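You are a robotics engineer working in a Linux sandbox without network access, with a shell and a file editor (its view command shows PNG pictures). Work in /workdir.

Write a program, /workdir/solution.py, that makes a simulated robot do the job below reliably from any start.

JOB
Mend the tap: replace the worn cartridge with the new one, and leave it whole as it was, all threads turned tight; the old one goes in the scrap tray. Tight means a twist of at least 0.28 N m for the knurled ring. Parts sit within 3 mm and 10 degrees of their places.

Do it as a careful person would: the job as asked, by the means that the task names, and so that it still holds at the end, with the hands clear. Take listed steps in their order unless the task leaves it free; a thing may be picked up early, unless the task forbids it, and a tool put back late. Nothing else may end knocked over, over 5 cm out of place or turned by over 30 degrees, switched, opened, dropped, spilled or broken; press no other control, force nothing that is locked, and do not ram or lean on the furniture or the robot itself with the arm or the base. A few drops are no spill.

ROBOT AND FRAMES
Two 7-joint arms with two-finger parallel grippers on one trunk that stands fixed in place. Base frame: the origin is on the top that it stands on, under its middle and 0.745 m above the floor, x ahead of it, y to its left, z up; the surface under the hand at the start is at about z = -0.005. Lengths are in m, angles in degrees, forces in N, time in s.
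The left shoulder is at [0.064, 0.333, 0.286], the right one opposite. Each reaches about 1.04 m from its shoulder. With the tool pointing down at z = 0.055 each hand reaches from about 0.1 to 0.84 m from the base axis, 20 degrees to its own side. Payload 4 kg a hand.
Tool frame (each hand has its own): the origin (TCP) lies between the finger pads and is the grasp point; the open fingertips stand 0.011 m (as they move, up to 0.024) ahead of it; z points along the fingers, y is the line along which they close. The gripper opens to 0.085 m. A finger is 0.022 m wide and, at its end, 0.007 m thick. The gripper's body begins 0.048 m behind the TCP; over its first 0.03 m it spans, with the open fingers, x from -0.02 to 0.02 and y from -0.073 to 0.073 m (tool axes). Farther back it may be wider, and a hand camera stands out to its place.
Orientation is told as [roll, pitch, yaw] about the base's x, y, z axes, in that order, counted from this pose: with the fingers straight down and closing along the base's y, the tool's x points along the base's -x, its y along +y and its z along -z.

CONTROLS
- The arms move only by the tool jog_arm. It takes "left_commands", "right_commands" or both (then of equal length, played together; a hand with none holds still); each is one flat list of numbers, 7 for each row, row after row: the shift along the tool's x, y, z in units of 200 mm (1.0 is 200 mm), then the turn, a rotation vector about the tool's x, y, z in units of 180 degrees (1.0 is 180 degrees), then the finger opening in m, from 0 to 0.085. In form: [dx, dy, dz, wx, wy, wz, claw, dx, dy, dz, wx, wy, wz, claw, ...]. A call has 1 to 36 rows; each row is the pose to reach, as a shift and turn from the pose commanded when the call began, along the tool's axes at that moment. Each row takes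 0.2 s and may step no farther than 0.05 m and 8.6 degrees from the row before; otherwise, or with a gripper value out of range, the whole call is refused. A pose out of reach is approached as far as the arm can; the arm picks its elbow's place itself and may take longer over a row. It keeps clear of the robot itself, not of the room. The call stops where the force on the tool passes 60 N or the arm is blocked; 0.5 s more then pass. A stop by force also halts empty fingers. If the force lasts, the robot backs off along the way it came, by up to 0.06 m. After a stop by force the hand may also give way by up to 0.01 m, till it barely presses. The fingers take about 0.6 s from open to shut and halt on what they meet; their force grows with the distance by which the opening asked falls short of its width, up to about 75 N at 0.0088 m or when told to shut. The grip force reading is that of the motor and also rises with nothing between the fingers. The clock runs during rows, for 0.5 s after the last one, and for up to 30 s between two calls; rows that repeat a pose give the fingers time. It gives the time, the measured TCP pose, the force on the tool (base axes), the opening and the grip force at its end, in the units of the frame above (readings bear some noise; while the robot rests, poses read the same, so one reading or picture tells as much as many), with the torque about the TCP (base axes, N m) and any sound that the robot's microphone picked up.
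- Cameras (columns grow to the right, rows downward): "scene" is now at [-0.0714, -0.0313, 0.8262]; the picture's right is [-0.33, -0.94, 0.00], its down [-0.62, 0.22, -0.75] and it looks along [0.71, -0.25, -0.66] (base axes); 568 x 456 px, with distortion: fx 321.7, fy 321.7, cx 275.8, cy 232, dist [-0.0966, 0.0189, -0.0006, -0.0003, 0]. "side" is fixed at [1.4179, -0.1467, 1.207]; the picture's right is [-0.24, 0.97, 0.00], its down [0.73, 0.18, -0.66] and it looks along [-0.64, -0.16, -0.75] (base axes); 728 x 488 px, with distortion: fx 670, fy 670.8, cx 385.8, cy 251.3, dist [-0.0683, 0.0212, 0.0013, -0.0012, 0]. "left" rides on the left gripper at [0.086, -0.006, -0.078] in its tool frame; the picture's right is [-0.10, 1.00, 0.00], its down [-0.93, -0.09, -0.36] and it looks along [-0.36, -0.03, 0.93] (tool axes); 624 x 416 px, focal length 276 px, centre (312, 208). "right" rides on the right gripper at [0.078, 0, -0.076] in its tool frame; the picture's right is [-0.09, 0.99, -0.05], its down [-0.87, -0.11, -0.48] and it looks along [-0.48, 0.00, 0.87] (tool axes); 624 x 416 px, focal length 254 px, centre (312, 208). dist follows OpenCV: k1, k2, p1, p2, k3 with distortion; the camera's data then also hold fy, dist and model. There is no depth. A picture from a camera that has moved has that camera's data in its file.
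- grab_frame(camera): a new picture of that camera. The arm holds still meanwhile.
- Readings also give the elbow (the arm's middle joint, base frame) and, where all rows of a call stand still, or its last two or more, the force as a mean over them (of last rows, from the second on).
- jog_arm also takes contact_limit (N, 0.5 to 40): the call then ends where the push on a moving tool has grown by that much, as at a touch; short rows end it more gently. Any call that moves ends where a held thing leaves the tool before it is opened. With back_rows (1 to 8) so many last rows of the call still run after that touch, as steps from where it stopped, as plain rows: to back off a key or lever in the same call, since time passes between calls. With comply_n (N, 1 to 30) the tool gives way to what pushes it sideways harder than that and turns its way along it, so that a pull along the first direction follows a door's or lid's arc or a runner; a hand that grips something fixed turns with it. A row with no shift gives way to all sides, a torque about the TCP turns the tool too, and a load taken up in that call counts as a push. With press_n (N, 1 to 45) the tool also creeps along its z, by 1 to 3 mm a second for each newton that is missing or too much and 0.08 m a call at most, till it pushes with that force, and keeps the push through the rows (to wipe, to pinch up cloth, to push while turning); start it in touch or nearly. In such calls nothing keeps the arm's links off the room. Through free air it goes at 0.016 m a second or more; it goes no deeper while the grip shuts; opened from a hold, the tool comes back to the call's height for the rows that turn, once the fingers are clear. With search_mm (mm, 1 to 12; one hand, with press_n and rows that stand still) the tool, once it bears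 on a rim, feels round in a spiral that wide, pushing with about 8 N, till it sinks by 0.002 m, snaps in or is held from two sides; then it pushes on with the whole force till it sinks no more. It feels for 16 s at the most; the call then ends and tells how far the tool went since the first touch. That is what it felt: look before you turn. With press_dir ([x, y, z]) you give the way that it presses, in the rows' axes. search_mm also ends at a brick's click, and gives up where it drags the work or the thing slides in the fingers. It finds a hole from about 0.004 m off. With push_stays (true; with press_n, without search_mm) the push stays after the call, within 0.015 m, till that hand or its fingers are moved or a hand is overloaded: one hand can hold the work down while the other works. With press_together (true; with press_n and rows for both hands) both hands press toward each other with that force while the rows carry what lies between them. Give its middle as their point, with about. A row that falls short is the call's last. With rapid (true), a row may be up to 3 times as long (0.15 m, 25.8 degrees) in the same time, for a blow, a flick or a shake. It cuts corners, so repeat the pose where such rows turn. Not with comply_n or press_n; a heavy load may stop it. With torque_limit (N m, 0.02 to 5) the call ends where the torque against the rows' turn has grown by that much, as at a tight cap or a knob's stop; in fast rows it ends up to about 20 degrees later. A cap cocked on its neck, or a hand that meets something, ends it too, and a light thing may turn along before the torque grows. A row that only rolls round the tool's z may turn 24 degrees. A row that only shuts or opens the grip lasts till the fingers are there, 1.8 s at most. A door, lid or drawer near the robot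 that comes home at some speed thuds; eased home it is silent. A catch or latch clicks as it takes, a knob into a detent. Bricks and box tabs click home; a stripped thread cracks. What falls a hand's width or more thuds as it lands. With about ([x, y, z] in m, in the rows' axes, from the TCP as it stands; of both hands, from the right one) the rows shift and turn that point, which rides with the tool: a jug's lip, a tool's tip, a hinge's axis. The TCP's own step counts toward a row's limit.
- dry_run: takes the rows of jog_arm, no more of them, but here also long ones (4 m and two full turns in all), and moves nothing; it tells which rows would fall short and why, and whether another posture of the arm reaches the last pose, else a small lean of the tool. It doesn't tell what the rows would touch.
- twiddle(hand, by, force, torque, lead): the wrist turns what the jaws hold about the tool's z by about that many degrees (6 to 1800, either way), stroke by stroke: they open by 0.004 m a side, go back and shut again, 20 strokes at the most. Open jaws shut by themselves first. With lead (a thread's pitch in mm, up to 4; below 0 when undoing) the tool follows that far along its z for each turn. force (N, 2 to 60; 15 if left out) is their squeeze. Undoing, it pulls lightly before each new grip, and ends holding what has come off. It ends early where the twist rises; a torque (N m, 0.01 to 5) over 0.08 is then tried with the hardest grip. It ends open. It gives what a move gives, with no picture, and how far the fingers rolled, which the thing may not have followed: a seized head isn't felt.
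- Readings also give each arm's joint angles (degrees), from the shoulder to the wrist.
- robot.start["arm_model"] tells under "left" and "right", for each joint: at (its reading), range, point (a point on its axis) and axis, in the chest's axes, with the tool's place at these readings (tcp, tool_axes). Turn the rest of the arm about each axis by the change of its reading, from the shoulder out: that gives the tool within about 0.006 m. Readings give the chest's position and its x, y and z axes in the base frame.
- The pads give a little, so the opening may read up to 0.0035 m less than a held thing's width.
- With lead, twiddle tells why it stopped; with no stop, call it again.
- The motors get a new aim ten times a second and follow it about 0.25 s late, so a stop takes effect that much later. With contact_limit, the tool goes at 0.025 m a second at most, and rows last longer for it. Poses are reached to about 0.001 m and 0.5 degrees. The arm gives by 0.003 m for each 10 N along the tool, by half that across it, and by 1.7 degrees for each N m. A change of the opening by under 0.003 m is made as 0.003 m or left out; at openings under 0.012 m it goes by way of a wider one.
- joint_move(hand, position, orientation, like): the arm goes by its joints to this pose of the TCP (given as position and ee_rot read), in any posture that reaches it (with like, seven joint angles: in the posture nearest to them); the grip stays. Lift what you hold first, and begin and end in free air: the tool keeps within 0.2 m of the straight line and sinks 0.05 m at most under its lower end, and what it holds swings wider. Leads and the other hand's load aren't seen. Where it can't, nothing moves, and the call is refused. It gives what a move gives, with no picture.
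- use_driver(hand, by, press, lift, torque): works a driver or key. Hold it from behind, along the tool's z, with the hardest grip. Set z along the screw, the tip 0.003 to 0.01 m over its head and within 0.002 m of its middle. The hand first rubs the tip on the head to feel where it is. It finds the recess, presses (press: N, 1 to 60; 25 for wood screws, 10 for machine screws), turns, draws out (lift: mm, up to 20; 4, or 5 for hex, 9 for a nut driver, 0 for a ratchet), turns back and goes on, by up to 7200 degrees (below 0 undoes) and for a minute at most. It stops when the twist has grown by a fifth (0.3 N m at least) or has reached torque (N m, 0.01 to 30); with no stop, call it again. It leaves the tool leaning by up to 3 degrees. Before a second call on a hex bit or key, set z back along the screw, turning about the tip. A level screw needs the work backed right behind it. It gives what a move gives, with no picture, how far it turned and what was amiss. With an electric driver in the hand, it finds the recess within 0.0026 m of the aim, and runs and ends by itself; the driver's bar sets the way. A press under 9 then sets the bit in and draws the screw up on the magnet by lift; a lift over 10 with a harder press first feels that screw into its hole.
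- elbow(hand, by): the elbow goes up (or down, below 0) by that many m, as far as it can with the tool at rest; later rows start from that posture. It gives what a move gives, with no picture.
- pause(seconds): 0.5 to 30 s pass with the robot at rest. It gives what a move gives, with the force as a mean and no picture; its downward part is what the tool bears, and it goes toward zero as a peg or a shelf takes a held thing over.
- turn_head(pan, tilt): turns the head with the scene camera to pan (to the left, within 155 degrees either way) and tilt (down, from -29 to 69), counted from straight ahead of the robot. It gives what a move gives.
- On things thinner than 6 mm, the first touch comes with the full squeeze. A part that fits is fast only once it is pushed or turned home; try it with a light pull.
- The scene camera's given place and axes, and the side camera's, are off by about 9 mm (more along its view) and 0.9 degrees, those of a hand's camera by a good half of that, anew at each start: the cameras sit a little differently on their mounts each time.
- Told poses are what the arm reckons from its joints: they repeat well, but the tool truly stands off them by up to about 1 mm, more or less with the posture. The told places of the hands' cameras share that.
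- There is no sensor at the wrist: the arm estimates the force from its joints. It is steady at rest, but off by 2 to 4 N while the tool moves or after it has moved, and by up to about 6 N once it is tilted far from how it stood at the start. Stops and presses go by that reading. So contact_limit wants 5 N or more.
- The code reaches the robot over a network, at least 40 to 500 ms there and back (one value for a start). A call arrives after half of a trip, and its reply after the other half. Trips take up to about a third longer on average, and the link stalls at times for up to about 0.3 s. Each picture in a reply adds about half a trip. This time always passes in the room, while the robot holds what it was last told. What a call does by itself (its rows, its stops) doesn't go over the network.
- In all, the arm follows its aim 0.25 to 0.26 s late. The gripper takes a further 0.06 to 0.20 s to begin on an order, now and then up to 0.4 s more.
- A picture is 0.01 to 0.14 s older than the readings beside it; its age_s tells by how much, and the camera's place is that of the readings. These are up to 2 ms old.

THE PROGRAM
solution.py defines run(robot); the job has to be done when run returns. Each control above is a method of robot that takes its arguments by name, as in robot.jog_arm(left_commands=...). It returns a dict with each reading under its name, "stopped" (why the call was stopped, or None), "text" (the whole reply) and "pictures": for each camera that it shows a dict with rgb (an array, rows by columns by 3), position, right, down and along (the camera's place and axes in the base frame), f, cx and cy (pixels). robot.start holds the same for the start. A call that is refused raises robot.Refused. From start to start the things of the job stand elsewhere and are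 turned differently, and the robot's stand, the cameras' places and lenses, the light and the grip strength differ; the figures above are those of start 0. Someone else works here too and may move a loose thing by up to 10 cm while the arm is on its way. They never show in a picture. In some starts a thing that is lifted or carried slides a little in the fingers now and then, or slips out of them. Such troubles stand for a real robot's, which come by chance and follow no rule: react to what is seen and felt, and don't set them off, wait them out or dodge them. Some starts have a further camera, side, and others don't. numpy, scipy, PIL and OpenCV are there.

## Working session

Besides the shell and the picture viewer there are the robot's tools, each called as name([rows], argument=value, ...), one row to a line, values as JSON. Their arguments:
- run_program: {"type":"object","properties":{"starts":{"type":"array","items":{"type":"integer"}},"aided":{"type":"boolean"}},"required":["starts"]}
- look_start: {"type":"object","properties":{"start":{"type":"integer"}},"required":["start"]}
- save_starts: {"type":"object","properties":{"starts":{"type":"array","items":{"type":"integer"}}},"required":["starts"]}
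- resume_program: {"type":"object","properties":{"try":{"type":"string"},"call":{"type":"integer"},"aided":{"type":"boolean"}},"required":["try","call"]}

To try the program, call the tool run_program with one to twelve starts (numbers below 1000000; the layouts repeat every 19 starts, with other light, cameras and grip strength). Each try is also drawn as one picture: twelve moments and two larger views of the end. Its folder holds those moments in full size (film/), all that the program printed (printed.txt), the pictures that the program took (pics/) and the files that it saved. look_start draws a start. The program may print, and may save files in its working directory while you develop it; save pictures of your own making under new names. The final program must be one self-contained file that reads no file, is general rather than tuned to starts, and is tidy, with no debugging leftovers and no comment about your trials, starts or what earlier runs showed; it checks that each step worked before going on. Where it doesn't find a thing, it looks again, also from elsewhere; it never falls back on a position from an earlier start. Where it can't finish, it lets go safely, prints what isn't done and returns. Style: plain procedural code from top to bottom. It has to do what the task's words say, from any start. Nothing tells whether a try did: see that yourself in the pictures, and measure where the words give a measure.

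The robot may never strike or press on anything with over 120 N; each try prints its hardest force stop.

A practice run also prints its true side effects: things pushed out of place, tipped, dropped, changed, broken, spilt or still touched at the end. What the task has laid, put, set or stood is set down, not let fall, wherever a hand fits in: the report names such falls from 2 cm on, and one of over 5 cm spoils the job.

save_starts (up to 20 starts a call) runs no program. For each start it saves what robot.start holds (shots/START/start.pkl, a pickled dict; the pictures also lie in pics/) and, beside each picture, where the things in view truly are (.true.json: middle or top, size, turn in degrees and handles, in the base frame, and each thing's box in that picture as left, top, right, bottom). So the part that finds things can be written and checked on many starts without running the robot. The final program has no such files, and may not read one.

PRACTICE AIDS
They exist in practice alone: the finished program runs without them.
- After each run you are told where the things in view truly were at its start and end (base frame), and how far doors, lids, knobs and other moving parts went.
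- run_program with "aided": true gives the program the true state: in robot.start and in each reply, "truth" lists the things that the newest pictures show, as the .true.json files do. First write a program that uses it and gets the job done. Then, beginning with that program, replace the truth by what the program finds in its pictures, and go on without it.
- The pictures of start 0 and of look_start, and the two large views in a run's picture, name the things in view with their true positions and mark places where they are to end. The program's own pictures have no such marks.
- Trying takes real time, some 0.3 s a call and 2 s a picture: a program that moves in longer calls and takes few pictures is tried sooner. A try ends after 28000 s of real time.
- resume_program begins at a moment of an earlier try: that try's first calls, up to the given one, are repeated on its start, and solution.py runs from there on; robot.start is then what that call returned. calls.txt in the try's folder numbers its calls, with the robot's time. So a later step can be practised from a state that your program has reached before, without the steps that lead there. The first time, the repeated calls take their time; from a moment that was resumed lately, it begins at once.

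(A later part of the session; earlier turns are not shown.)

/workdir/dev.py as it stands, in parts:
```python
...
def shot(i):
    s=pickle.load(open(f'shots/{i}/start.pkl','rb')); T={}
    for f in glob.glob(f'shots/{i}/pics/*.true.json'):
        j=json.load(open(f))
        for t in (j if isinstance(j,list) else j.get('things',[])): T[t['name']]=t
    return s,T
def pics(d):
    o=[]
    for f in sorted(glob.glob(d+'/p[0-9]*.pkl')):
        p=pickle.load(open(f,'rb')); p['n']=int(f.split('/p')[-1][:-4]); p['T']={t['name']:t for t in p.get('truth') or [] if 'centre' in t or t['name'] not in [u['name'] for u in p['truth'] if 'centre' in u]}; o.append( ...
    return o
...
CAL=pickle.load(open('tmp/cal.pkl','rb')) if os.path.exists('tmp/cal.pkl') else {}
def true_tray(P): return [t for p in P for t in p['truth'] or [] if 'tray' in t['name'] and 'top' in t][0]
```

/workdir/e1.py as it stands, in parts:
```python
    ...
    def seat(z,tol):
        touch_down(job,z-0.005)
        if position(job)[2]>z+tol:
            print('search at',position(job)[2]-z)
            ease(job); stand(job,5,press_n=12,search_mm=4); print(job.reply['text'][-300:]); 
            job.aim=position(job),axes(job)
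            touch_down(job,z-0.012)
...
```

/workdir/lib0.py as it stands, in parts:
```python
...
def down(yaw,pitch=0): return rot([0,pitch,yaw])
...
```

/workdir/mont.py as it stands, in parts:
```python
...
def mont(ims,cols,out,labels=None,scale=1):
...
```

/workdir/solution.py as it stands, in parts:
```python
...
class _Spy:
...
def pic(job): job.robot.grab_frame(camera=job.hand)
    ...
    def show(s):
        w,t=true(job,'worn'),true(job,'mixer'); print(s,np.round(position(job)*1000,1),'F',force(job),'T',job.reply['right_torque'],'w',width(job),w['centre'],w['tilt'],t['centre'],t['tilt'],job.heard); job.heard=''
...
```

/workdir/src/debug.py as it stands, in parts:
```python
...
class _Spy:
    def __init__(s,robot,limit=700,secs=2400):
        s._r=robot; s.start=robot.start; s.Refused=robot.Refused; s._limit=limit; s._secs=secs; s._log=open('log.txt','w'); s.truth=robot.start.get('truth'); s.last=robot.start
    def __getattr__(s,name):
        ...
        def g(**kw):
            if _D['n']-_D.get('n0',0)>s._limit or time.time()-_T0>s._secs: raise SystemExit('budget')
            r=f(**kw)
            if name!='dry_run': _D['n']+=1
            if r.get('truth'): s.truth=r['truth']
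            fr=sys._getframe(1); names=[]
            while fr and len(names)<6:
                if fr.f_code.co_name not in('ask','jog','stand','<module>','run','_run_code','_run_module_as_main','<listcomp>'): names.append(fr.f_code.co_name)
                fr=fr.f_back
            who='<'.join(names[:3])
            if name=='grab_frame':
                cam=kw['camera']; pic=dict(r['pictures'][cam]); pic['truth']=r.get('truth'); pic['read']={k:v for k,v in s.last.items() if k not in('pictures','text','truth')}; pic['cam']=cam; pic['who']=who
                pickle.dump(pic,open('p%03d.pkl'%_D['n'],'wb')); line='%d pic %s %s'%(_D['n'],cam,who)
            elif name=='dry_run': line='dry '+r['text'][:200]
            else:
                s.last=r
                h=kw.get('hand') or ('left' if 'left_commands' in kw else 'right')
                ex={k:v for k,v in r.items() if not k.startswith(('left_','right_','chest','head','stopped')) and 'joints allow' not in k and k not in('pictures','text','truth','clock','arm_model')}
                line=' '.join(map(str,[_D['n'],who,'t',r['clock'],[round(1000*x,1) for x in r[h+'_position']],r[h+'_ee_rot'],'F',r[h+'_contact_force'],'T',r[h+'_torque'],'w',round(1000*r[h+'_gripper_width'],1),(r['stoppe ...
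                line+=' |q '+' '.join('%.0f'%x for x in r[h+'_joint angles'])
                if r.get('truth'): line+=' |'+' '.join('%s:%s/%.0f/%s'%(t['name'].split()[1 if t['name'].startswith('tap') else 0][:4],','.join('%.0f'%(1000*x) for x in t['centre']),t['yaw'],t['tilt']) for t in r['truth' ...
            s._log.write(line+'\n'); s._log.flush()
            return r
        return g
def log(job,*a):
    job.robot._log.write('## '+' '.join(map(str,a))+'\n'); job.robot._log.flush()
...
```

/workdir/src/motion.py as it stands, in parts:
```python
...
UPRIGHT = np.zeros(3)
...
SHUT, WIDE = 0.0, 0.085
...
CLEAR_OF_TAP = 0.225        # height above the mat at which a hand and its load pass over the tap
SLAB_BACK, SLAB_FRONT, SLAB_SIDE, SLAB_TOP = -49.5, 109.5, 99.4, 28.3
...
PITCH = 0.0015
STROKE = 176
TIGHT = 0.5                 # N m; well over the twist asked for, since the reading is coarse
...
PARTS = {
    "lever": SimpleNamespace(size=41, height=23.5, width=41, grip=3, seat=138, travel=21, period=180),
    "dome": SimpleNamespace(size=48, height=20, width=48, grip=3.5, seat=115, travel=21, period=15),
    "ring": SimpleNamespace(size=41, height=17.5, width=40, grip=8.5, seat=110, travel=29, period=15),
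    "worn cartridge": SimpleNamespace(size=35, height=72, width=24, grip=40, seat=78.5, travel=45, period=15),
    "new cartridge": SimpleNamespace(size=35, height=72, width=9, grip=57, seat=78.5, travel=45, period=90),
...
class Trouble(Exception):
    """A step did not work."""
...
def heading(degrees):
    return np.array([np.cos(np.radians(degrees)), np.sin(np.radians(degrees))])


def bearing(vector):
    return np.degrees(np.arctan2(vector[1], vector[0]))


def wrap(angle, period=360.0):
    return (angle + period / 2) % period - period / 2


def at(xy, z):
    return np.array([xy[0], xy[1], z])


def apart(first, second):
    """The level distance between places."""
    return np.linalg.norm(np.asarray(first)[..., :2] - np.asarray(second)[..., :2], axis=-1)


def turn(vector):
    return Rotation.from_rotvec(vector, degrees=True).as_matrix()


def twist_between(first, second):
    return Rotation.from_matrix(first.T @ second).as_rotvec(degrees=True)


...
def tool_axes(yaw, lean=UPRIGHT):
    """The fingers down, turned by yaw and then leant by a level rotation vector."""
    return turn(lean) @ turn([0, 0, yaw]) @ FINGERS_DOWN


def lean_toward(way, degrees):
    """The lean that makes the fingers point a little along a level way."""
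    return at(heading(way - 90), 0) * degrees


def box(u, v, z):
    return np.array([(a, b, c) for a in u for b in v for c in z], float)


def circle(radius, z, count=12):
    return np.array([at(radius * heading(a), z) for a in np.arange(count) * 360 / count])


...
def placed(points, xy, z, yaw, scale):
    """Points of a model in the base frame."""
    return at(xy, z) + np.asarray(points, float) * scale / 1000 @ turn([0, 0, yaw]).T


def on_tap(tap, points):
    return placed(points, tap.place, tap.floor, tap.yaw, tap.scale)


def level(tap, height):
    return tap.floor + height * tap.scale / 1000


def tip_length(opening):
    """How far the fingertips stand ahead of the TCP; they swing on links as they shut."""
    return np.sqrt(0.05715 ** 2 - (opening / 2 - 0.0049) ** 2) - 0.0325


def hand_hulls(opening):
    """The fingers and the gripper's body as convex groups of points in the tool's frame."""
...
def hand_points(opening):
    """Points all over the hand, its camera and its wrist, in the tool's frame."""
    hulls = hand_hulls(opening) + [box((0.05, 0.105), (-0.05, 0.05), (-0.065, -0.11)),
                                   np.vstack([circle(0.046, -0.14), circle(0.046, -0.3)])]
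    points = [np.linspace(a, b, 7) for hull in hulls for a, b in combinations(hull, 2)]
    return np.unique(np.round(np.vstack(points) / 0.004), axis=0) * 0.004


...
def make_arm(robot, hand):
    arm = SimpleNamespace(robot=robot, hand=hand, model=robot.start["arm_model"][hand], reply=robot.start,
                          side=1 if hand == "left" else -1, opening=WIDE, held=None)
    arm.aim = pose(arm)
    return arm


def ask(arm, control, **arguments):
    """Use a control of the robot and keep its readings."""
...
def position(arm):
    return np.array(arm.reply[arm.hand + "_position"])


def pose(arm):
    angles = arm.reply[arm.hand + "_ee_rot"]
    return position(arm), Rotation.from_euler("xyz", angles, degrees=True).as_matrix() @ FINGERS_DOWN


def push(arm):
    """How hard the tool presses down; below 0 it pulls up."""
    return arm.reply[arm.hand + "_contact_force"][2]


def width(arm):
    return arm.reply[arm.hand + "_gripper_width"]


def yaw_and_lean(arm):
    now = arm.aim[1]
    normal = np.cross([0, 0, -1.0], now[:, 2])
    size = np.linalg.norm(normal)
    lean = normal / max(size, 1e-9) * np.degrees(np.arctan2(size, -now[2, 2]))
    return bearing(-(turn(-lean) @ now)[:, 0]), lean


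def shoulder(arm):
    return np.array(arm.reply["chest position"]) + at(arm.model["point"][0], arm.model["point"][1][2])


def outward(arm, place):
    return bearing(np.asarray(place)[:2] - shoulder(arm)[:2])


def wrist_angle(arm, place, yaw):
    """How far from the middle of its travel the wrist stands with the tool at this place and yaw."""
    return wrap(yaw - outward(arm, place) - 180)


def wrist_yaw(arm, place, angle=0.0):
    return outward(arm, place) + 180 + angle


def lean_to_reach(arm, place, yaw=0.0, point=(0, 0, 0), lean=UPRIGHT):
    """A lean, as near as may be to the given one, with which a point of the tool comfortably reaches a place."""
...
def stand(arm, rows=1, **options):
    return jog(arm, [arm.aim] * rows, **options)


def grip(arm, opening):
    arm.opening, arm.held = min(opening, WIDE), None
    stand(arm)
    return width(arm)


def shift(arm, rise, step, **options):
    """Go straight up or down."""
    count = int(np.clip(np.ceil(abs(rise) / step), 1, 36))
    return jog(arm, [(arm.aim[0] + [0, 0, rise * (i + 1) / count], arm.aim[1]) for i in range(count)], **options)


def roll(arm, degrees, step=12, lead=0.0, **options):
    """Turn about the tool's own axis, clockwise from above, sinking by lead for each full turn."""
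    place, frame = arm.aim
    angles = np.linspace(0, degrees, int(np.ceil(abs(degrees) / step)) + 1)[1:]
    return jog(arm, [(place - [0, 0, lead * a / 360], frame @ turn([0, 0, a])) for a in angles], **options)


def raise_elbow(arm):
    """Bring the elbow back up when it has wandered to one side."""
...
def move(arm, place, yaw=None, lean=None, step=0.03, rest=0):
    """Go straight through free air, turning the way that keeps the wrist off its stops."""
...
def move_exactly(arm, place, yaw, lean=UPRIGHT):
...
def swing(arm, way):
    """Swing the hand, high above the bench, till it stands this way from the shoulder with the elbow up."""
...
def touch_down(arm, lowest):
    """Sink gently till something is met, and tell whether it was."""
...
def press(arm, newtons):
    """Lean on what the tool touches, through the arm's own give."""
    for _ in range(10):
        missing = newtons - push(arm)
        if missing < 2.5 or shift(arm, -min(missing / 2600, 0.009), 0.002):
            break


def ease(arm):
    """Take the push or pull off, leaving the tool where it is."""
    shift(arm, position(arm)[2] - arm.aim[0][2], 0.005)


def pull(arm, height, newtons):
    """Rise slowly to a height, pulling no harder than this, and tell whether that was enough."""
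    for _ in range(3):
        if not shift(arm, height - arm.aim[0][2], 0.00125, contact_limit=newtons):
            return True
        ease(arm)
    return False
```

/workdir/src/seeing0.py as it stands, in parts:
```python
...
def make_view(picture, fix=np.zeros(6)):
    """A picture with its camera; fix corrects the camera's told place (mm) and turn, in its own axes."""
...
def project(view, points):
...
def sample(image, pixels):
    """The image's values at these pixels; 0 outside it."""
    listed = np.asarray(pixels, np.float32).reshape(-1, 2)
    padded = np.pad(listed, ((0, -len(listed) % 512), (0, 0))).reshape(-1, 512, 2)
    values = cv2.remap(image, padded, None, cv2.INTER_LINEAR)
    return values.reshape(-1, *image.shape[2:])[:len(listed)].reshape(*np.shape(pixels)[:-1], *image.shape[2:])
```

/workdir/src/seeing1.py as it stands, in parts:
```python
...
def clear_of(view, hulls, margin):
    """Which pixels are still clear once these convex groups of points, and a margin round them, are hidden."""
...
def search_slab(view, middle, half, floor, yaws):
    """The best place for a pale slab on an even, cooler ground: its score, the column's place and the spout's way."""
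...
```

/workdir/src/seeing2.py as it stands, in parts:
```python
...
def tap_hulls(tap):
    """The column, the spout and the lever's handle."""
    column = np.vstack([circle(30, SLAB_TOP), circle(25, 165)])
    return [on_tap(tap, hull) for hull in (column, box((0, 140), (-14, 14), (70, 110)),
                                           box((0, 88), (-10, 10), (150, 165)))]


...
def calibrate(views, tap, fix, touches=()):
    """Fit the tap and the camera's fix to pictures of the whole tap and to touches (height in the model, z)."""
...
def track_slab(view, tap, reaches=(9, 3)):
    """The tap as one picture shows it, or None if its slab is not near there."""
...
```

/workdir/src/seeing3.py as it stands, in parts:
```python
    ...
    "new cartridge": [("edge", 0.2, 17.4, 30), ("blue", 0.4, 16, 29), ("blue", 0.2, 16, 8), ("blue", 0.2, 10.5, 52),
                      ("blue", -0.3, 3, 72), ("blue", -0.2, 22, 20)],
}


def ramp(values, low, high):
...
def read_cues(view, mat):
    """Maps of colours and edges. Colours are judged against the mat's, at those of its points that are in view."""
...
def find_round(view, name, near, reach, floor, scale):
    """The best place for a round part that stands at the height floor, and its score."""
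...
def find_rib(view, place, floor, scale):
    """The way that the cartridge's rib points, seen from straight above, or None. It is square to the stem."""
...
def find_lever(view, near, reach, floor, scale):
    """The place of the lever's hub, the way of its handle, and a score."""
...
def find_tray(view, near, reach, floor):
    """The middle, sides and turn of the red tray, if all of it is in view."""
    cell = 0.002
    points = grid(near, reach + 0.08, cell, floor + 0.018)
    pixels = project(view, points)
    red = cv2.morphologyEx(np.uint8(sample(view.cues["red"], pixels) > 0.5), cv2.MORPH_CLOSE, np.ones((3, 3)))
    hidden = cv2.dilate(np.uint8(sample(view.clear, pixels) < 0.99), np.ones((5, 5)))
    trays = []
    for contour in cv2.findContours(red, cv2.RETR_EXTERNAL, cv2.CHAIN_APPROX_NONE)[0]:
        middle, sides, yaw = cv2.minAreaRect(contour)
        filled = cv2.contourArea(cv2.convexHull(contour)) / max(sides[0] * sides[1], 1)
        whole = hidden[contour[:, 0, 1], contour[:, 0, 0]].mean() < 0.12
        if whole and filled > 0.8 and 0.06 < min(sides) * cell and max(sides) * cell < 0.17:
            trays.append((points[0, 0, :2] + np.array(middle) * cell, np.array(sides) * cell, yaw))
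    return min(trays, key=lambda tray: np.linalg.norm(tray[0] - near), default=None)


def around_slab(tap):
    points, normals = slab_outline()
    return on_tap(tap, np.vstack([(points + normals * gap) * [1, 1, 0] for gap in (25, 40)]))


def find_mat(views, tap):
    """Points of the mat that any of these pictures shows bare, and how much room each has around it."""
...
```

View /workdir/tmp/m.png

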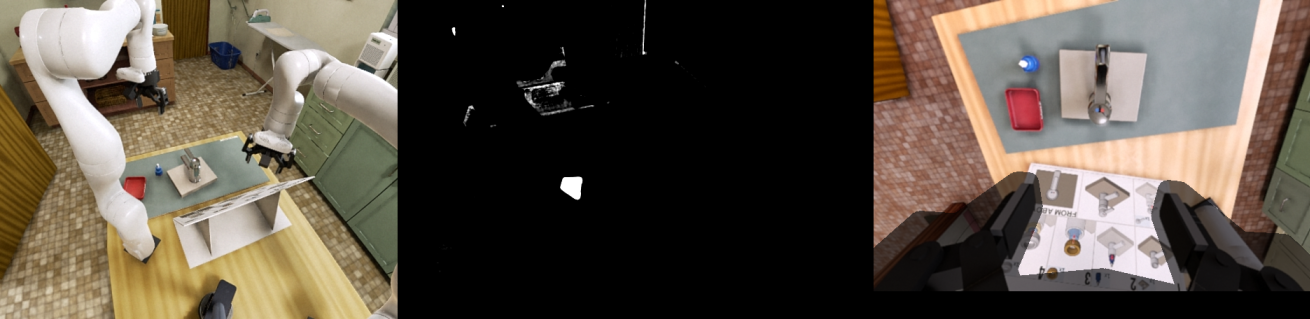

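```bash
cd /workdir && cat > src/job.py <<'E'


# ---------------------------------------------------------------- looking about

def rise(job):
    """Go straight up till the hand and its load are clear of the tap."""
    z = job.tap.floor + CLEAR_OF_TAP
    if job.arm.aim[0][2] < z - 0.01:
        move(job.arm, at(job.arm.aim[0], z), step=0.02)


def travel(job, place, yaw=None, lean=None):
    """Rise, then cross to a place above the things."""
    rise(job)
    if apart(place, job.arm.aim[0]) > 0.1:
        raise_elbow(job.arm)
    move(job.arm, place, yaw, lean, rest=1)
    raise_elbow(job.arm)


def hover(job, place, yaw=None, lean=None):
    travel(job, at(place, job.tap.floor + CLEAR_OF_TAP), yaw, lean)


def look(job):
    """A picture from the working hand, with the hand itself masked out."""
    arm = job.arm
    view = make_view(arm.robot.grab_frame(camera=arm.hand)["pictures"][arm.hand], job.fix)
    place, frame = pose(arm)
    view.clear = clear_of(view, [place + hull @ frame.T for hull in hand_hulls(width(arm))], 10)
    return view


def look_down_on(job, place, height=0.3, angle=0):
    """A picture with the hand's camera straight above a place and the wrist at this angle."""
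    yaw = wrist_yaw(job.arm, place, angle)
    eye = at(place, job.tap.floor + height)
    lean = lean_to_reach(job.arm, eye, yaw, job.eye, lean_toward(yaw + 180, max(0, job.eye_slant - 20)))
    tcp = eye - tool_axes(yaw, lean) @ job.eye
    travel(job, at(tcp, max(tcp[2], job.tap.floor + CLEAR_OF_TAP)), yaw, lean)
    return look(job)


def spot(job, view, name, near, reach):
    """Where a picture shows the tray or a part standing on the mat, or None."""
    tap = job.tap
    view = SimpleNamespace(**vars(view))
    view.clear = clear_of(view, tap_hulls(tap)[:2], 2)
    read_cues(view, job.mat)
    if name == "tray":
        return find_tray(view, near, reach, tap.floor)
    if name in ("lever", "dome"):
        hub, yaw, score = find_lever(view, near, reach, tap.floor, tap.scale)
        if name == "lever":
            return SimpleNamespace(place=hub, yaw=yaw) if score > 0.22 else None
        if score > 0.22:
            view.cues["edge"] *= clear_of(view, [placed(circle(22, 22), hub, tap.floor, 0, tap.scale)], 1)[..., None]
    place, score = find_round(view, name, near, reach, tap.floor, tap.scale)
    yaw = find_rib(view, place, tap.floor, tap.scale) if name == "new cartridge" else 0
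    return SimpleNamespace(place=place, yaw=yaw) if score > 0.42 else None


def locate(job, name):
    """Find a thing from straight above: first where it was last known to be, then all over the mat."""
    places = list(on_tap(job.tap, box((0, 150), (-210, 210, 0), [0]))[:, :2])
    if name in job.loose:
        places = [job.loose[name].place] * 2 + sorted(places, key=lambda place: apart(place, job.loose[name].place))
    for tried, place in enumerate(places):
        for angle in ((0, 40, -40), (-50, 20, 60))[tried % 2]:
            view = look_down_on(job, place, angle=angle)
            thing = spot(job, view, name, place, 0.15)
            if thing is None:
                break
            if apart(thing.place, place) < 0.02 and thing.yaw is not None:
                job.loose[name] = thing
                return thing
            place = thing.place
    raise Trouble(f"the {name} is not to be found")


def work_yaw(job, way=0):
    """The yaw over the tap that has the camera look from this side of the spout, as far as the wrist allows."""
    angle = wrist_angle(job.arm, job.tap.place, job.tap.yaw + 180) + way
    return wrist_yaw(job.arm, job.tap.place, np.clip(angle, -135, 135))


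def search_tap(job):
    """Look for the slab from high above where it is thought to be, and around there."""
    for u, v in ((70, 0), (70, 120), (70, -120), (190, 0)):
        view = look_down_on(job, on_tap(job.tap, [u, v, 0]), 0.42)
        score, place, yaw = search_slab(view, job.tap.place, 0.16, job.tap.floor, job.tap.yaw + np.arange(-60, 61, 3))
        if score > 0.35:
            job.tap.place, job.tap.yaw = place, yaw
            return view
    raise Trouble("the tap is not to be found")


def follow_tap(job):
    """Hover over the column and see where the tap stands now; it is loose and shifts as it is worked on."""
    for _ in range(4):
        hover(job, job.tap.place, work_yaw(job), UPRIGHT)
        seen = track_slab(look(job), job.tap)
        if seen is None:
            job.tap = track_slab(search_tap(job), job.tap, (16, 5)) or job.tap
            continue
        job.tap.place, job.tap.yaw = seen.place + job.felt_offset, seen.yaw
        if apart(job.tap.place, position(job.arm)) < 0.005:
            return
    raise Trouble("the tap is not seen well enough")


def glance(robot, arms):
    """The tap as the head's camera shows it, with that picture."""
    picture = robot.start["pictures"]["scene"]
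    for pan in (0, -40, 40, None):
        view = make_view(picture)
        score, place, yaw = search_slab(view, [0.5, 0], 0.65, 0.0, np.arange(-90, 90, 10))
        if score > 0.4:
            way = bearing(place)
            return SimpleNamespace(place=place, yaw=way + wrap(yaw - way, 180), floor=0.0, scale=1.0), view
        if pan is None:
            raise Trouble("the tap is not to be found")
        for arm in arms:
            swing(arm, 90 * arm.side)
        robot.turn_head(pan=pan, tilt=45)
        picture = robot.grab_frame(camera="scene")["pictures"]["scene"]


def choose_hand(job, robot):
    """Give the work to the arm that reaches it best, and put the other one aside."""
    arms = [make_arm(robot, hand) for hand in ("left", "right")]
    mounts = {arm.hand: pose(arm) for arm in arms}
    job.tap, view = glance(robot, arms)
    job.mat = around_slab(job.tap)
    for name in ("tray", "new cartridge"):
        if thing := spot(job, view, name, job.tap.place, 0.36):
            job.loose[name] = thing

    def strain(arm):
        reach = apart(shoulder(arm), job.tap.place)
        others = [apart(shoulder(arm), thing.place) for thing in job.loose.values()]
        return reach + 10 * max(abs(reach - 0.45) - 0.15, 0) + sum(max(abs(d - 0.48) - 0.2, 0) for d in others)

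    job.arm, job.helper = sorted(arms, key=strain)
    camera, (place, frame) = robot.start["pictures"][job.arm.hand], mounts[job.arm.hand]
    job.eye = (camera["position"] - place) @ frame
    job.eye_slant = np.degrees(np.arccos(camera["along"] @ frame[:, 2]))
    swing(job.helper, 90 * job.helper.side)
    swing(job.arm, outward(job.arm, job.tap.place))


def sound(job, place, z, margin, opening=SHUT):
    """Touch a top that is within margin of the height z with the fingertips, and tell its height."""
    arm, tip = job.arm, tip_length(opening)
    grip(arm, opening)
    move(arm, at(place, z + tip + margin), lean=UPRIGHT, rest=1)
    if not touch_down(arm, z + tip - margin):
        raise Trouble("the fingertips met nothing where a top should be")
    ease(arm)
    return position(arm)[2] - tip


def survey(job):
    """Measure the tap, and the hand's camera by it; map the mat and find what stands on it."""
    arm = job.arm
    views = [search_tap(job)]
    views += [look_down_on(job, on_tap(job.tap, [110, v, 0]), 0.36) for v in (150, -150)]
    for angle, height in ((-110, 0.27), (110, CLEAR_OF_TAP), (0, CLEAR_OF_TAP)):
        yaw = wrist_yaw(arm, job.tap.place, angle)
        travel(job, on_tap(job.tap, [37, 0, 0]) + at(0.025 * heading(yaw), height), yaw)
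        views.append(look(job))
    job.tap, job.fix, agreement = calibrate(views, job.tap, job.fix)
    if agreement < 40 or abs(job.tap.scale - 1) > 0.2:
        raise Trouble("the pictures of the tap don't agree")
    hub = PARTS["lever"].seat + PARTS["lever"].height
    hover(job, job.tap.place, work_yaw(job), UPRIGHT)
    touches = [(hub, sound(job, job.tap.place, level(job.tap, hub), 0.025))]
    job.tap, job.fix, _ = calibrate(views, job.tap, job.fix, touches)
    job.mat, job.room = find_mat([read_cues(view, around_slab(job.tap)) for view in views], job.tap)
    for name in ("tray", "new cartridge"):
        seen = (spot(job, view, name, view.place, 0.22) for view in views[1:3])
        job.loose[name] = next(filter(None, seen), None) or locate(job, name)
    bare = free_place(job, "ring")
    hover(job, bare)
    touches.append((0, sound(job, bare, job.tap.floor, 0.012)))
    job.tap, job.fix, _ = calibrate(views, job.tap, job.fix, touches)


# ---------------------------------------------------------------- making room

def outline(job, name, thing):
    """Points round the top of a loose thing."""
    if name == "tray":
        u, v = (np.linspace(-side / 2, side / 2, 9) * 1000 for side in thing.sides)
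        return placed(box(u, v, [21]), thing.place, job.tap.floor, thing.yaw, 1.0)
    points = circle(PARTS[name].size / 2, PARTS[name].height)
    if name == "lever":
        points = np.vstack([points, box(range(25, 90, 10), (-10, 10), [26])])
    return placed(points, thing.place, job.tap.floor, thing.yaw or 0, job.tap.scale)


def obstacles(job, but=None):
    """Points all over the tap and the loose things but one."""
    slab = box(np.linspace(SLAB_BACK, SLAB_FRONT, 21), np.linspace(-SLAB_SIDE, SLAB_SIDE, 26), [SLAB_TOP])
    tap = np.vstack([slab, circle(24, 135), circle(6, 152), box(range(30, 150, 10), (-13, 13), [112])])
    tops = np.vstack([on_tap(job.tap, tap)] + [outline(job, *item) for item in job.loose.items() if item[0] != but])
    points = np.vstack([tops - [0, 0, depth] for depth in np.arange(0, 0.16, 0.008)])
    return points[points[:, 2] > job.tap.floor]


def clearance(tree, points, place, frame):
    return tree.query(place + points @ frame.T)[0].min()


def free_place(job, name):
    """A bare place on the mat, in easy reach and with room for the hand, where a part can wait."""
    places = job.mat[job.room > 0.025][::3] if len(job.mat) else []
    if not len(places):
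        raise Trouble("there is no room on the mat")
    shape = outline(job, name, SimpleNamespace(place=np.zeros(2), yaw=job.tap.yaw))[:, :2]
    rims = places[:, None, :2] + shape
    others = obstacles(job, name)
    off_mat, nearest = cKDTree(job.mat[:, :2]).query(rims)
    edge = (job.room[nearest] - off_mat).min(1)
    gap = cKDTree(others[:, :2]).query(rims)[0].min(1)
    tall = cKDTree(others[others[:, 2] > job.tap.floor + 0.06, :2]).query(places[:, :2])[0]
    reach = apart(places, shoulder(job.arm))
    wants = [3 * (0.015 - edge), 0.3 * (0.04 - edge), 3 * (0.03 - gap), 0.055 - gap, 2 * (0.13 - tall),
             10 * (abs(reach - 0.48) - 0.19), abs(reach - 0.48) - 0.12]
    return places[(np.maximum(wants, 0).sum(0) + 0.1 * apart(places, job.tap.place)).argmin(), :2]


def grip_yaws(job, name, thing, z):
    """The yaws at which to squeeze a part on the mat; two, square to each other, centre it. The last one holds it."""
    arm, part = job.arm, PARTS[name]
    tree, points = cKDTree(obstacles(job, name)), hand_points(open_for(job, part))
    angles = np.arange(-155, 156, 5)
    room = [min(clearance(tree, points, at(thing.place, z), tool_axes(wrist_yaw(arm, thing.place, a))), 0.02)
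            for a in angles]
    choices = []
    for offset in np.arange(0, 360, part.period):
        last = wrist_angle(arm, thing.place, thing.yaw + offset)
        at_tap = wrist_angle(arm, job.tap.place, job.tap.yaw + offset) if part.period >= 90 else 0
        for first in (last,) if name == "lever" else (last, last - 90, last + 90):
            wrist = max(abs(first), abs(last), abs(at_tap))
            least = np.interp(np.linspace(first, last, 10), angles, room).min()
            if wrist < 155:
                merit = least - 0.00005 * wrist + (0.02 if first != last and least > 0.005 else 0)
                choices.append((merit, [first, last][first == last:]))
    if not choices:
        raise Trouble(f"the wrist can't turn to the {name}")
    return [wrist_yaw(arm, thing.place, angle) for angle in max(choices)[1]]


# ---------------------------------------------------------------- handling parts

def open_for(job, part):
    return max(part.width * job.tap.scale / 1000 + 0.014, 0.028)


def grip_place(job, part, place, foot, lean=UPRIGHT):
    """Where the TCP is when it holds a part whose foot is at this height over the mat."""
    along = tool_axes(0, lean)[:, 2]
    tips = at(place, level(job.tap, foot + max(part.grip, 2 + 12 * np.hypot(*along[:2]))))
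    return tips - along * tip_length(part.width * job.tap.scale / 1000)


def come_over(job, part, tcp, yaw, lean=UPRIGHT):
    """Stand with the fingertips just above a part that is to be held at tcp."""
    move(job.arm, tcp + [0, 0, (part.height - part.grip + 14) / 1000], yaw, lean, step=0.025, rest=1)


def squeeze(job, part, tcp, yaw, lean=UPRIGHT):
    """Sink round a part with care and shut the fingers; tells whether the part is between them."""
    arm = job.arm
    if touch_down(arm, tcp[2]):
        raise Trouble("the fingers came down on something")
    move_exactly(arm, tcp, yaw, lean)
    return abs(grip(arm, SHUT) - part.width * job.tap.scale / 1000) < 0.004


def hold(job, name):
    job.arm.held, job.in_hand = width(job.arm), name


def set_down(job, part, tcp, yaw, lean=UPRIGHT):
    """Lower the held part till it stands."""
    hover(job, tcp, yaw)
    move(job.arm, tcp + [0, 0, 0.018], yaw, lean, step=0.025, rest=1)
    if not touch_down(job.arm, tcp[2] - 0.012):
        raise Trouble("a part found nothing to stand on")
    ease(job.arm)


def let_go(job):
    """Open the fingers and draw them up off the part."""
    grip(job.arm, width(job.arm) + 0.014)
    shift(job.arm, 0.04, 0.015)


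def park(job, name, lean=UPRIGHT, part=None):
    """Stand the held part on the mat; the lever lies as it did on the tap."""
    part, place = part or PARTS[name], free_place(job, name)
    tcp = grip_place(job, part, place, 0, lean)
    thing = SimpleNamespace(place=place, yaw=job.tap.yaw)
    if lean.any():
        yaw = yaw_and_lean(job.arm)[0]
    else:
        yaw = job.tap.yaw + job.held_turn if name == "lever" else grip_yaws(job, name, thing, tcp[2])[-1]
    set_down(job, part, tcp, yaw, lean)
    job.loose[name] = thing
    let_go(job)


def still_there(job, name, thing):
    """A last look at a part from just above it."""
    seen = spot(job, look(job), name, thing.place, 0.012)
    if seen is None or apart(seen.place, thing.place) > 0.006:
        raise Trouble(f"the {name} is no longer where it was seen")
    return seen.place


def bring_nearer(job, name, thing, lean):
    """Move a part that only a leaning hand reaches to a better place. A cartridge is taken by its neck for that."""
    arm, part = job.arm, PARTS[name.replace("new", "worn")]
    yaw = wrist_yaw(arm, thing.place)
    yaw += wrap(thing.yaw - yaw, part.period)
    tcp = grip_place(job, part, thing.place, 0, lean)
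    hover(job, tcp, yaw)
    come_over(job, part, tcp + [0, 0, 0.01], yaw, lean)
    still_there(job, name, thing)
    grip(arm, open_for(job, part))
    if not squeeze(job, part, tcp, yaw, lean):
        raise Trouble(f"the fingers missed the {name}")
    hold(job, name)
    shift(arm, 0.03, 0.01)
    park(job, name, lean, part)


def fetch(job, name):
    """Pick a part off the mat, upright and centred between the fingers."""
    arm, part = job.arm, PARTS[name]
    rise(job)
    arm.opening = WIDE
    thing = locate(job, name)
    lean = lean_to_reach(arm, at(thing.place, level(job.tap, part.height + 45)))
    if np.linalg.norm(lean) > 2:
        bring_nearer(job, name, thing, lean)
        rise(job)
        arm.opening = WIDE
        thing = locate(job, name)
    tcp = grip_place(job, part, thing.place, 0)
    yaws = grip_yaws(job, name, thing, tcp[2])
    hover(job, tcp, yaws[0])
    arm.opening = min(part.size / 1000 + 0.03, WIDE)
    come_over(job, part, tcp, yaws[0])
    tcp[:2] = (thing.place + still_there(job, name, thing)) / 2
    for yaw in yaws:
        grip(arm, open_for(job, part))
        if not squeeze(job, part, tcp, yaw):
            raise Trouble(f"the fingers missed the {name}")
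    hold(job, name)
    job.held_turn = yaws[-1] - thing.yaw
    shift(arm, 0.02, 0.005)


# ---------------------------------------------------------------- taking the tap apart

def helper_side(job):
    """1 if the other arm is on the tap's left, -1 if on its right."""
    return np.sign(heading(job.tap.yaw + 90) @ (shoulder(job.helper) - shoulder(job.arm))[:2])


def hold_tap_down(job):
    """Press the other hand's fingertips on the slab beside the column, leaning away from the working hand."""
    helper, tap, side = job.helper, job.tap, helper_side(job)
    tips, tip = on_tap(tap, [0, 52 * side, SLAB_TOP]), [0, 0, tip_length(SHUT)]
    place, frame = pose(job.arm)
    things, worker = cKDTree(obstacles(job)), cKDTree(place + hand_points(width(job.arm)) @ frame.T)
    points = hand_points(SHUT)
    points = points[points[:, 2] < -0.03]
    choices = []
    for slant in (20, 26, 32):
        for yaw in wrist_yaw(helper, tips, np.arange(-135, 136, 15)):
            lean = lean_to_reach(helper, tips, yaw, tip, lean_toward(tap.yaw - 90 * side, slant))
            axes = tool_axes(yaw, lean)
            tcp = tips - axes @ tip
            room = min(2 * clearance(things, points, tcp, axes), clearance(worker, points, tcp, axes), 0.05)
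            choices.append((room - 0.0002 * slant, tcp, yaw, lean))
    _, tcp, yaw, lean = max(choices, key=lambda choice: choice[0])
    aside = at(heading(tap.yaw + 90 * side), 0)
    helper.opening = SHUT
    swing(helper, outward(helper, tips) + 45 * helper.side)
    job.way_back = [helper.aim[0]]
    for place in (at(tcp + 0.09 * aside, 0.38), tcp + 0.09 * aside + [0, 0, 0.08]):
        move(helper, place, yaw, lean_to_reach(helper, place, yaw, lean=lean))
        ask(helper, "elbow", hand=helper.hand, by=0.3)
        helper.aim = pose(helper)
        job.way_back.append(place)
    move(helper, tcp + [0, 0, 0.012], yaw, lean, step=0.015, rest=1)
    job.way_back.append(helper.aim[0])
    free = push(helper)
    if not touch_down(helper, tcp[2] - 0.01):
        raise Trouble("the other hand did not meet the slab")
    press(helper, free + 38)


def release_tap(job):
    """Take the other hand back the way it came."""
    helper = job.helper
    if job.way_back:
        ease(helper)
        while job.way_back:
            place, (yaw, lean) = job.way_back.pop(), yaw_and_lean(helper)
            move(helper, place, yaw, lean_to_reach(helper, place, yaw, lean=lean if job.way_back else UPRIGHT))
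        swing(helper, 90 * helper.side)


def draw_out(job, name):
    """Draw the held part off the tap. If it sits so tight that the loose tap would come along, hold that down."""
    clear = job.arm.aim[0][2] + PARTS[name].travel * job.tap.scale / 1000
    if not pull(job.arm, clear, 11):
        hold_tap_down(job)
        came = pull(job.arm, clear, 40)
        release_tap(job)
        if not came:
            raise Trouble(f"the {name} is stuck")


def feel_column(job, tcp):
    """Squeeze the ring from two sides, which tells the column's place better than the camera can."""
    arm, part, yaw = job.arm, PARTS["ring"], wrist_yaw(job.arm, tcp, 45)
    felt = tcp.copy()
    come_over(job, part, tcp, yaw)
    for yaw in (yaw, yaw - 90):
        if not squeeze(job, part, felt, yaw):
            raise Trouble("the fingers missed the ring")
        stand(arm, 2)
        closing = pose(arm)[1][:, 1]
        felt += closing * (closing @ (position(arm) - felt))
        grip(arm, open_for(job, part))
    follow_tap(job)
    if apart(felt, job.tap.place) < 0.005:
        job.felt_offset, job.tap.place = job.felt_offset + felt[:2] - job.tap.place, felt[:2]


def turn_back(job, tcp, angle):
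    """Open the fingers round the ring and bring the wrist back to this angle for the next stroke."""
    arm = job.arm
    ease(arm)
    grip(arm, open_for(job, PARTS["ring"]))
    back = -arm.side * arm.reply[arm.hand + "_joint angles"][6] - angle
    back += wrap(yaw_and_lean(arm)[0] - wrist_yaw(arm, tcp, angle) - back)
    if abs(back) > 12:
        roll(arm, np.clip(back, -STROKE, STROKE))
    move(arm, tcp, wrist_yaw(arm, tcp, angle), UPRIGHT, rest=1)


def unscrew(job, tcp):
    """Undo the ring, which the fingers are shut on, till it lifts. Pressing keeps the tap still as it breaks loose."""
    arm = job.arm
    press(arm, 22)
    roll(arm, -40, 5, PITCH)
    ease(arm)
    for stroke in range(16):
        roll(arm, -STROKE + (40 if stroke == 0 else 0), lead=PITCH)
        tcp = tcp + [0, 0, PITCH * STROKE / 360 if stroke < 8 else 0]
        if stroke >= 2:
            before, free = position(arm)[2], push(arm)
            shift(arm, 0.0045, 0.0025)
            if position(arm)[2] > before + 0.003 and push(arm) > min(free, 0) - 6:
                hold(job, "ring")
                if pull(arm, before + PARTS["ring"].travel / 1000, 11):
                    return
        turn_back(job, tcp, -STROKE / 2)
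        grip(arm, SHUT)
    raise Trouble("the ring does not come off")


def take_off(job, name):
    """Take a part off the tap; tells whether it was still on it."""
    arm, part = job.arm, PARTS[name]
    follow_tap(job)
    arm.opening = open_for(job, part)
    if name == "ring":
        feel_column(job, grip_place(job, part, job.tap.place, part.seat))
    tcp = grip_place(job, part, job.tap.place, part.seat)
    yaw = work_yaw(job, -90 * helper_side(job))
    if name == "lever":
        yaw = wrist_yaw(arm, tcp, wrap(wrist_angle(arm, tcp, job.tap.yaw), 180))
    if name == "ring":
        yaw = wrist_yaw(arm, tcp, -STROKE / 2)
    move(arm, arm.aim[0], yaw, UPRIGHT)
    come_over(job, part, tcp, yaw)
    if not squeeze(job, part, tcp, yaw):
        let_go(job)
        return False
    job.held_turn = yaw - job.tap.yaw
    if name == "ring":
        unscrew(job, tcp)
    else:
        hold(job, name)
        draw_out(job, name)
    return True


def put_aside(job, name):
    if name not in job.loose and take_off(job, name):
        park(job, name)
    else:
        locate(job, name)


def scrap(job, name):
    """Take the worn cartridge out and stand it in the tray."""
    arm, part = job.arm, PARTS[name]
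    if name in job.loose or not take_off(job, name):
        fetch(job, name)
    for _ in range(3):
        tray = locate(job, "tray")
        foot = [0, 0, grip_place(job, part, tray.place, 0)[2] - job.tap.floor]
        bottom, yaw = at(tray.place, level(job.tap, 4)), wrist_yaw(arm, tray.place)
        lean = lean_to_reach(arm, bottom + [0, 0, 0.02], yaw, foot)
        axes = tool_axes(yaw, lean)
        set_down(job, part, bottom - axes @ foot + [0, 0, 0.018 * np.hypot(*axes[:2, 2])], yaw, lean)
        view = read_cues(look(job), job.mat)
        pixels = project(view, placed(circle(33, 8, 36), tray.place, job.tap.floor, 0, job.tap.scale))
        if sample(view.cues["red"], pixels).sum() > 0.6 * sample(view.clear, pixels).sum():
            job.loose[name] = SimpleNamespace(place=tray.place, yaw=0)
            return let_go(job)
    raise Trouble("the tray is not under the worn cartridge")


# ---------------------------------------------------------------- putting it together

def fit_on(job, name, yaw, slack, newtons):
    """Lower the held part onto the tap and press it in, till it is within slack of its seat."""
    arm, part = job.arm, PARTS[name]
    home = grip_place(job, part, job.tap.place, part.seat)
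    move(arm, at(home, arm.aim[0][2]), yaw, UPRIGHT)
    move_exactly(arm, home + [0, 0, (part.travel + 4) / 1000], yaw)
    for twist in (5, -10, None):
        touch_down(arm, home[2] - 0.008)
        if position(arm)[2] > home[2] + slack:
            ease(arm)
            stand(arm, 5, press_n=12, search_mm=4)
            arm.aim = pose(arm)
            touch_down(arm, home[2] - 0.012)
        press(arm, newtons)
        if position(arm)[2] < home[2] + slack:
            return
        ease(arm)
        if twist is None:
            raise Trouble(f"the {name} does not go in")
        shift(arm, 0.004, 0.002)
        roll(arm, twist)


def check_seat(job, name):
    """Feel the top of a part on the tap; if it stands proud, press it home."""
    part = PARTS[name]
    top = level(job.tap, part.seat + part.height)
    opening = 0.029 * job.tap.scale if name in ("ring", "dome") else SHUT
    follow_tap(job)
    proud = sound(job, job.tap.place, top, 0.018, opening) - top
    if proud > 0.0012 and name != "ring":
        press(job.arm, 45)
        ease(job.arm)
        proud = position(job.arm)[2] - tip_length(opening) - top
    shift(job.arm, 0.03, 0.015)
    if abs(proud) > 0.0022:
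        raise Trouble(f"the {name} sits {proud * 1000:.0f} mm off its height")


def tighten(job):
    """Turn the ring on in small steps from a fresh grip, and tell whether it came to hold against a firm twist."""
    arm = job.arm
    free = arm.reply[arm.hand + "_torque"][2]
    grip(arm, SHUT)
    press(arm, 22)
    for _ in range(10):
        roll(arm, 5, 2.5, PITCH)
        twists, lags = [], []
        for _ in range(2):
            stand(arm)
            twists.append(arm.reply[arm.hand + "_torque"][2] - free)
            lags.append(twist_between(pose(arm)[1], arm.aim[1])[2])
        if np.mean(twists) > TIGHT and np.mean(lags) > 1.7 * TIGHT:
            return True
    return False


def screw_down(job):
    """Screw the ring, which lies on its thread between the fingers, down till it is tight."""
    arm, part = job.arm, PARTS["ring"]
    tcp = grip_place(job, part, position(arm), part.seat)
    for _ in range(16):
        stopped = roll(arm, STROKE, lead=PITCH, torque_limit=0.3)
        turn_back(job, tcp, STROKE / 2)
        if stopped:
            if tighten(job):
                return
            turn_back(job, tcp, STROKE / 2)
        grip(arm, SHUT)
        press(arm, 10)
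    raise Trouble("the ring does not come tight")


def put_on(job, name):
    """Fetch a part from the mat, or afresh from the tap if it sat wrong there, and fit it."""
    arm = job.arm
    if name not in job.loose:
        put_aside(job, name)
    fetch(job, name)
    follow_tap(job)
    if name == "ring":
        fit_on(job, name, wrist_yaw(arm, job.tap.place, STROKE / 2), 0.013, 10)
        del job.loose[name]
        screw_down(job)
    else:
        yaw = work_yaw(job) if name == "dome" else job.tap.yaw + job.held_turn
        fit_on(job, name, yaw, 0.008, 42)
        del job.loose[name]
    ease(arm)
    let_go(job)
    check_seat(job, name)


def finish(job):
    """See that the lever points along the spout, and take the hand away."""
    tap = job.tap
    job.arm.opening = WIDE
    for angle in (0, 50, -50):
        view = read_cues(look_down_on(job, on_tap(tap, [60, 0, 0]), 0.33, angle), job.mat)
        hub, yaw, score = find_lever(view, tap.place, 0.02, level(tap, PARTS["lever"].seat), tap.scale)
        if score > 0.22 and apart(hub, tap.place) < 0.004 and abs(wrap(yaw - tap.yaw)) < 8:
            return
    raise Trouble("the lever is not seen in its place")


# ---------------------------------------------------------------- the job

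def get_clear(job):
    """After trouble: stand what the hand holds on the mat, let go of what is fast, and take both hands away."""
    arm = job.arm
    release_tap(job)
    ease(arm)
    if arm.held and pull(arm, min(arm.aim[0][2] + 0.045, job.tap.floor + CLEAR_OF_TAP), 11):
        park(job, job.in_hand)
    elif arm.opening < WIDE:
        grip(arm, width(arm) + 0.012)
    rise(job)


STEPS = [
    ("measure the tap", survey),
    ("take the lever off", put_aside, "lever"),
    ("take the dome off", put_aside, "dome"),
    ("unscrew the ring", put_aside, "ring"),
    ("put the worn cartridge in the tray", scrap, "worn cartridge"),
    ("put the new cartridge in", put_on, "new cartridge"),
    ("screw the ring tight", put_on, "ring"),
    ("put the dome on", put_on, "dome"),
    ("put the lever on", put_on, "lever"),
    ("check the whole tap", finish),
]


def try_step(job, title, step, *arguments):
    """Do a step, beginning it again after trouble, and tell whether it worked."""
    for _ in range(4):
        try:
            if job.arm.held:
                get_clear(job)
            step(job, *arguments)
            return True
        except Trouble as trouble:
            print(f"Trying to {title}: {trouble}.")
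        try:
            get_clear(job)
        except Trouble as trouble:
            print(f"Trying to get clear: {trouble}.")
    return False


def run(robot):
    job = SimpleNamespace(fix=np.zeros(6), felt_offset=np.zeros(2), loose={}, way_back=[])
    try:
        choose_hand(job, robot)
    except Trouble as trouble:
        print(f"Nothing is done: {trouble}.")
        return
    for done, step in enumerate(STEPS):
        if not try_step(job, *step):
            print("Not done: " + "; ".join(title for title, *_ in STEPS[done:]) + ".")
            return
    print("The tap is mended, and the worn cartridge is in the tray.")
E
python3 - <<'E'
s=open('/workdir/src/seeing3.py').read()
s=s.replace('''            trays.append((points[0, 0, :2] + np.array(middle) * cell, np.array(sides) * cell, yaw))
    return min(trays, key=lambda tray: np.linalg.norm(tray[0] - near), default=None)''','''            trays.append(SimpleNamespace(place=points[0, 0, :2] + np.array(middle) * cell, yaw=yaw,
                                         sides=np.array(sides) * cell))
    return min(trays, key=lambda tray: apart(tray.place, near), default=None)''')
s=s.replace('''("blue", -0.2, 22, 20)],
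''','''("blue", -0.2, 22, 20)],
    "worn cartridge": [("edge", 0.3, 17.4, 30), ("edge", 0.2, 11.8, 52), ("brass", 0.3, 15, 29),
                       ("brass", 0.2, 10, 52), ("brass", -0.3, 22, 20)],
''')
open('/workdir/src/seeing3.py','w').write(s)
d=open('/workdir/src/debug.py').read()
d=d[:d.index('def log(job')]
d=d.replace("'ask','jog','stand',","'ask','jog','stand','shift','try_step','_w',").replace("if r.get('truth'): s.truth=r['truth']","if r.get('heard'): s.heard.append(str(r['heard']))").replace("s.last=robot.start","s.last=robot.start; s.heard=[]").replace("limit=700,secs=2400","limit=1100,secs=3300")
d=d.replace("pic['who']=who","pic['who']=who; J=_D.get('job'); pic['state']=J and {k:getattr(J,k,None) for k in('tap','fix','loose','felt_offset')}")
d+='''
def _log(*a):
    _D['spy']._log.write('## '+' '.join(map(str,a)).replace('\\n',' ')+'\\n'); _D['spy']._log.flush()
def _wrap(name,show):
    f=globals()[name]
    def _w(*a,**k):
        r=f(*a,**k); _log(name,show(a,r)); return r
    globals()[name]=_w
np.set_printoptions(precision=4,suppress=True,linewidth=200)
_wrap('spot',lambda a,r:(a[2],r)); _wrap('find_round',lambda a,r:(a[1],r)); _wrap('find_lever',lambda a,r:r); _wrap('calibrate',lambda a,r:r); _wrap('track_slab',lambda a,r:r); _wrap('search_slab',lambda a,r:r)
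_wrap('sound',lambda a,r:'off %.1f'%(1000*(r-a[2]))); _wrap('free_place',lambda a,r:(a[1],r)); _wrap('grip_yaws',lambda a,r:(a[1],r)); _wrap('feel_column',lambda a,r:a[0].felt_offset)
_try=try_step
def try_step(job,title,*a):
    _D['job']=job; _log('STAGE',title,_D['n'],' '.join(_D['spy'].heard)); _D['spy'].heard.clear()
    st={k:v for k,v in vars(job).items() if k not in('arm','helper')}; st['hand']=job.arm.hand; st['n']=_D['n']; st['opening']=job.arm.opening; st['model']={h.hand:h.model for h in(job.arm,job.helper)}
    pickle.dump(st,open('state%d.pkl'%[s[0] for s in STEPS].index(title),'wb'))
    return _try(job,title,*a)
_print=print
def print(*a): _print(*a,'[%d]'%_D['n']); _log('PRINT',*a)
_run=run
def run(robot):
    import traceback
    _D['spy']=robot=_Spy(robot)
    try:
        if '_RESUME' in globals():
            st=pickle.loads(_RESUME[1]); _D['n']=_D['n0']=st.pop('n'); robot.start=dict(robot.start,arm_model=st.pop('model')); job=SimpleNamespace(**st)
            job.arm=make_arm(robot,st['hand']); job.helper=make_arm(robot,'left' if st['hand']=='right' else 'right'); job.arm.opening=st['opening']
            for step in STEPS[_RESUME[0]:_RESUME[2]]:
                if not try_step(job,*step): print('gave up'); break
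        else: _run(robot)
    except (Exception,SystemExit): print('CRASH',traceback.format_exc()[-700:])
    _log('END',' '.join(robot.heard),'real %.0f'%(time.time()-_T0))
'''
open('/workdir/src/debug.py','w').write(d)
E
cat > build.sh <<'E'
#!/bin/bash
# build.sh [final] | build.sh dev [extra.py]
cd /workdir; cat src/motion.py src/seeing0.py src/seeing1.py src/seeing2.py src/seeing3.py src/job.py > final.py
if [ "$1" = final ]; then cp final.py solution.py; else cat final.py src/debug.py $2 > solution.py; fi
python3 -c "import solution" && wc -l final.py; awk 'length>120{print FILENAME": "FNR" too long"}' final.py
E
chmod +x build.sh; ./build.sh dev; python3 -m pyflakes final.py 2>&1 | head
cat > t12.py <<'E'
from dev import *
exec(open('src/job.py').read())
M=pickle.load(open('tmp/mat.pkl','rb')); ims=[];lab=[]
for d,(tap,fix) in CAL.items():
    P=pics(d); s,T=shot(int(d[14:])%19); rob=SimpleNamespace(start=s); h=P[1]['cam']
    job=SimpleNamespace(tap=tap,fix=fix,loose={},arm=make_arm(rob,h),helper=make_arm(rob,'left' if h=='right' else 'right')); job.mat,job.room=M[d]
    tr=true_tray(P); job.loose['tray']=SimpleNamespace(place=np.array(tr['top'][:2]),yaw=tr['yaw'],sides=np.array(tr['size'])+0.006); t=P[0]['T']['new cartridge']; job.loose['new cartridge']=SimpleNamespace(place=np.array(t['centre'][:2]),yaw=t['yaw']-90)
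    t0=time.time()
    for n in('lever','dome','ring'): job.loose[n]=SimpleNamespace(place=free_place(job,n),yaw=tap.yaw)
    o=[[round(wrist_angle(job.arm,job.loose[n].place,y)) for y in grip_yaws(job,n,job.loose[n],grip_place(job,PARTS[n],tap.place,0)[2])] for n in('lever','dome','ring','new cartridge')]
    job.loose['worn cartridge']=SimpleNamespace(place=free_place(job,'new cartridge'),yaw=0)
    print(d[14:],h,o,[round(float(apart(job.loose[n].place,shoulder(job.arm))),2) for n in('lever','dome','ring','worn cartridge')],round(time.time()-t0,1))
    im=np.zeros((250,450,3),np.uint8)
    def pp(p): l=(np.asarray(p)[...,:2]-tap.place)@turn([0,0,tap.yaw])[:2,:2]; return np.int32(np.stack([225-l[...,1]/0.002,125-(l[...,0]-0.05)/0.002],-1))
    for q in pp(job.mat): cv2.circle(im,tuple(map(int,q)),2,(70,70,0),-1)
    for q in pp(obstacles(job)): cv2.circle(im,tuple(map(int,q)),1,(255,255,255),-1)
    ims.append(im); lab.append(d[14:]+h[0])
mont(ims,4,'tmp/m.png',lab,0.8)
E
python3 t12.py
```

```text
1366 final.py
final.py: 491 too long
final.py: 553 too long
python3.13: No module named pyflakesTraceback (most recent call last):
  File "/workdir/t12.py", line 10, in <module>
    o=[[round(wrist_angle(job.arm,job.loose[n].place,y)) for y in grip_yaws(job,n,job.loose[n],grip_place(job,PARTS[n],tap.place,0)[2])] for n in('lever','dome','ring','new cartridge')]
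                                                                  ~~~~~~~~~^^^^^^^^^^^^^^^^^^^^^^^^^^^^^^^^^^^^^^^^^^^^^^^^^^^^^^^^^^^^
  File "<string>", line 249, in grip_yaws
TypeError: slice indices must be integers or None or have an __index__ method
```

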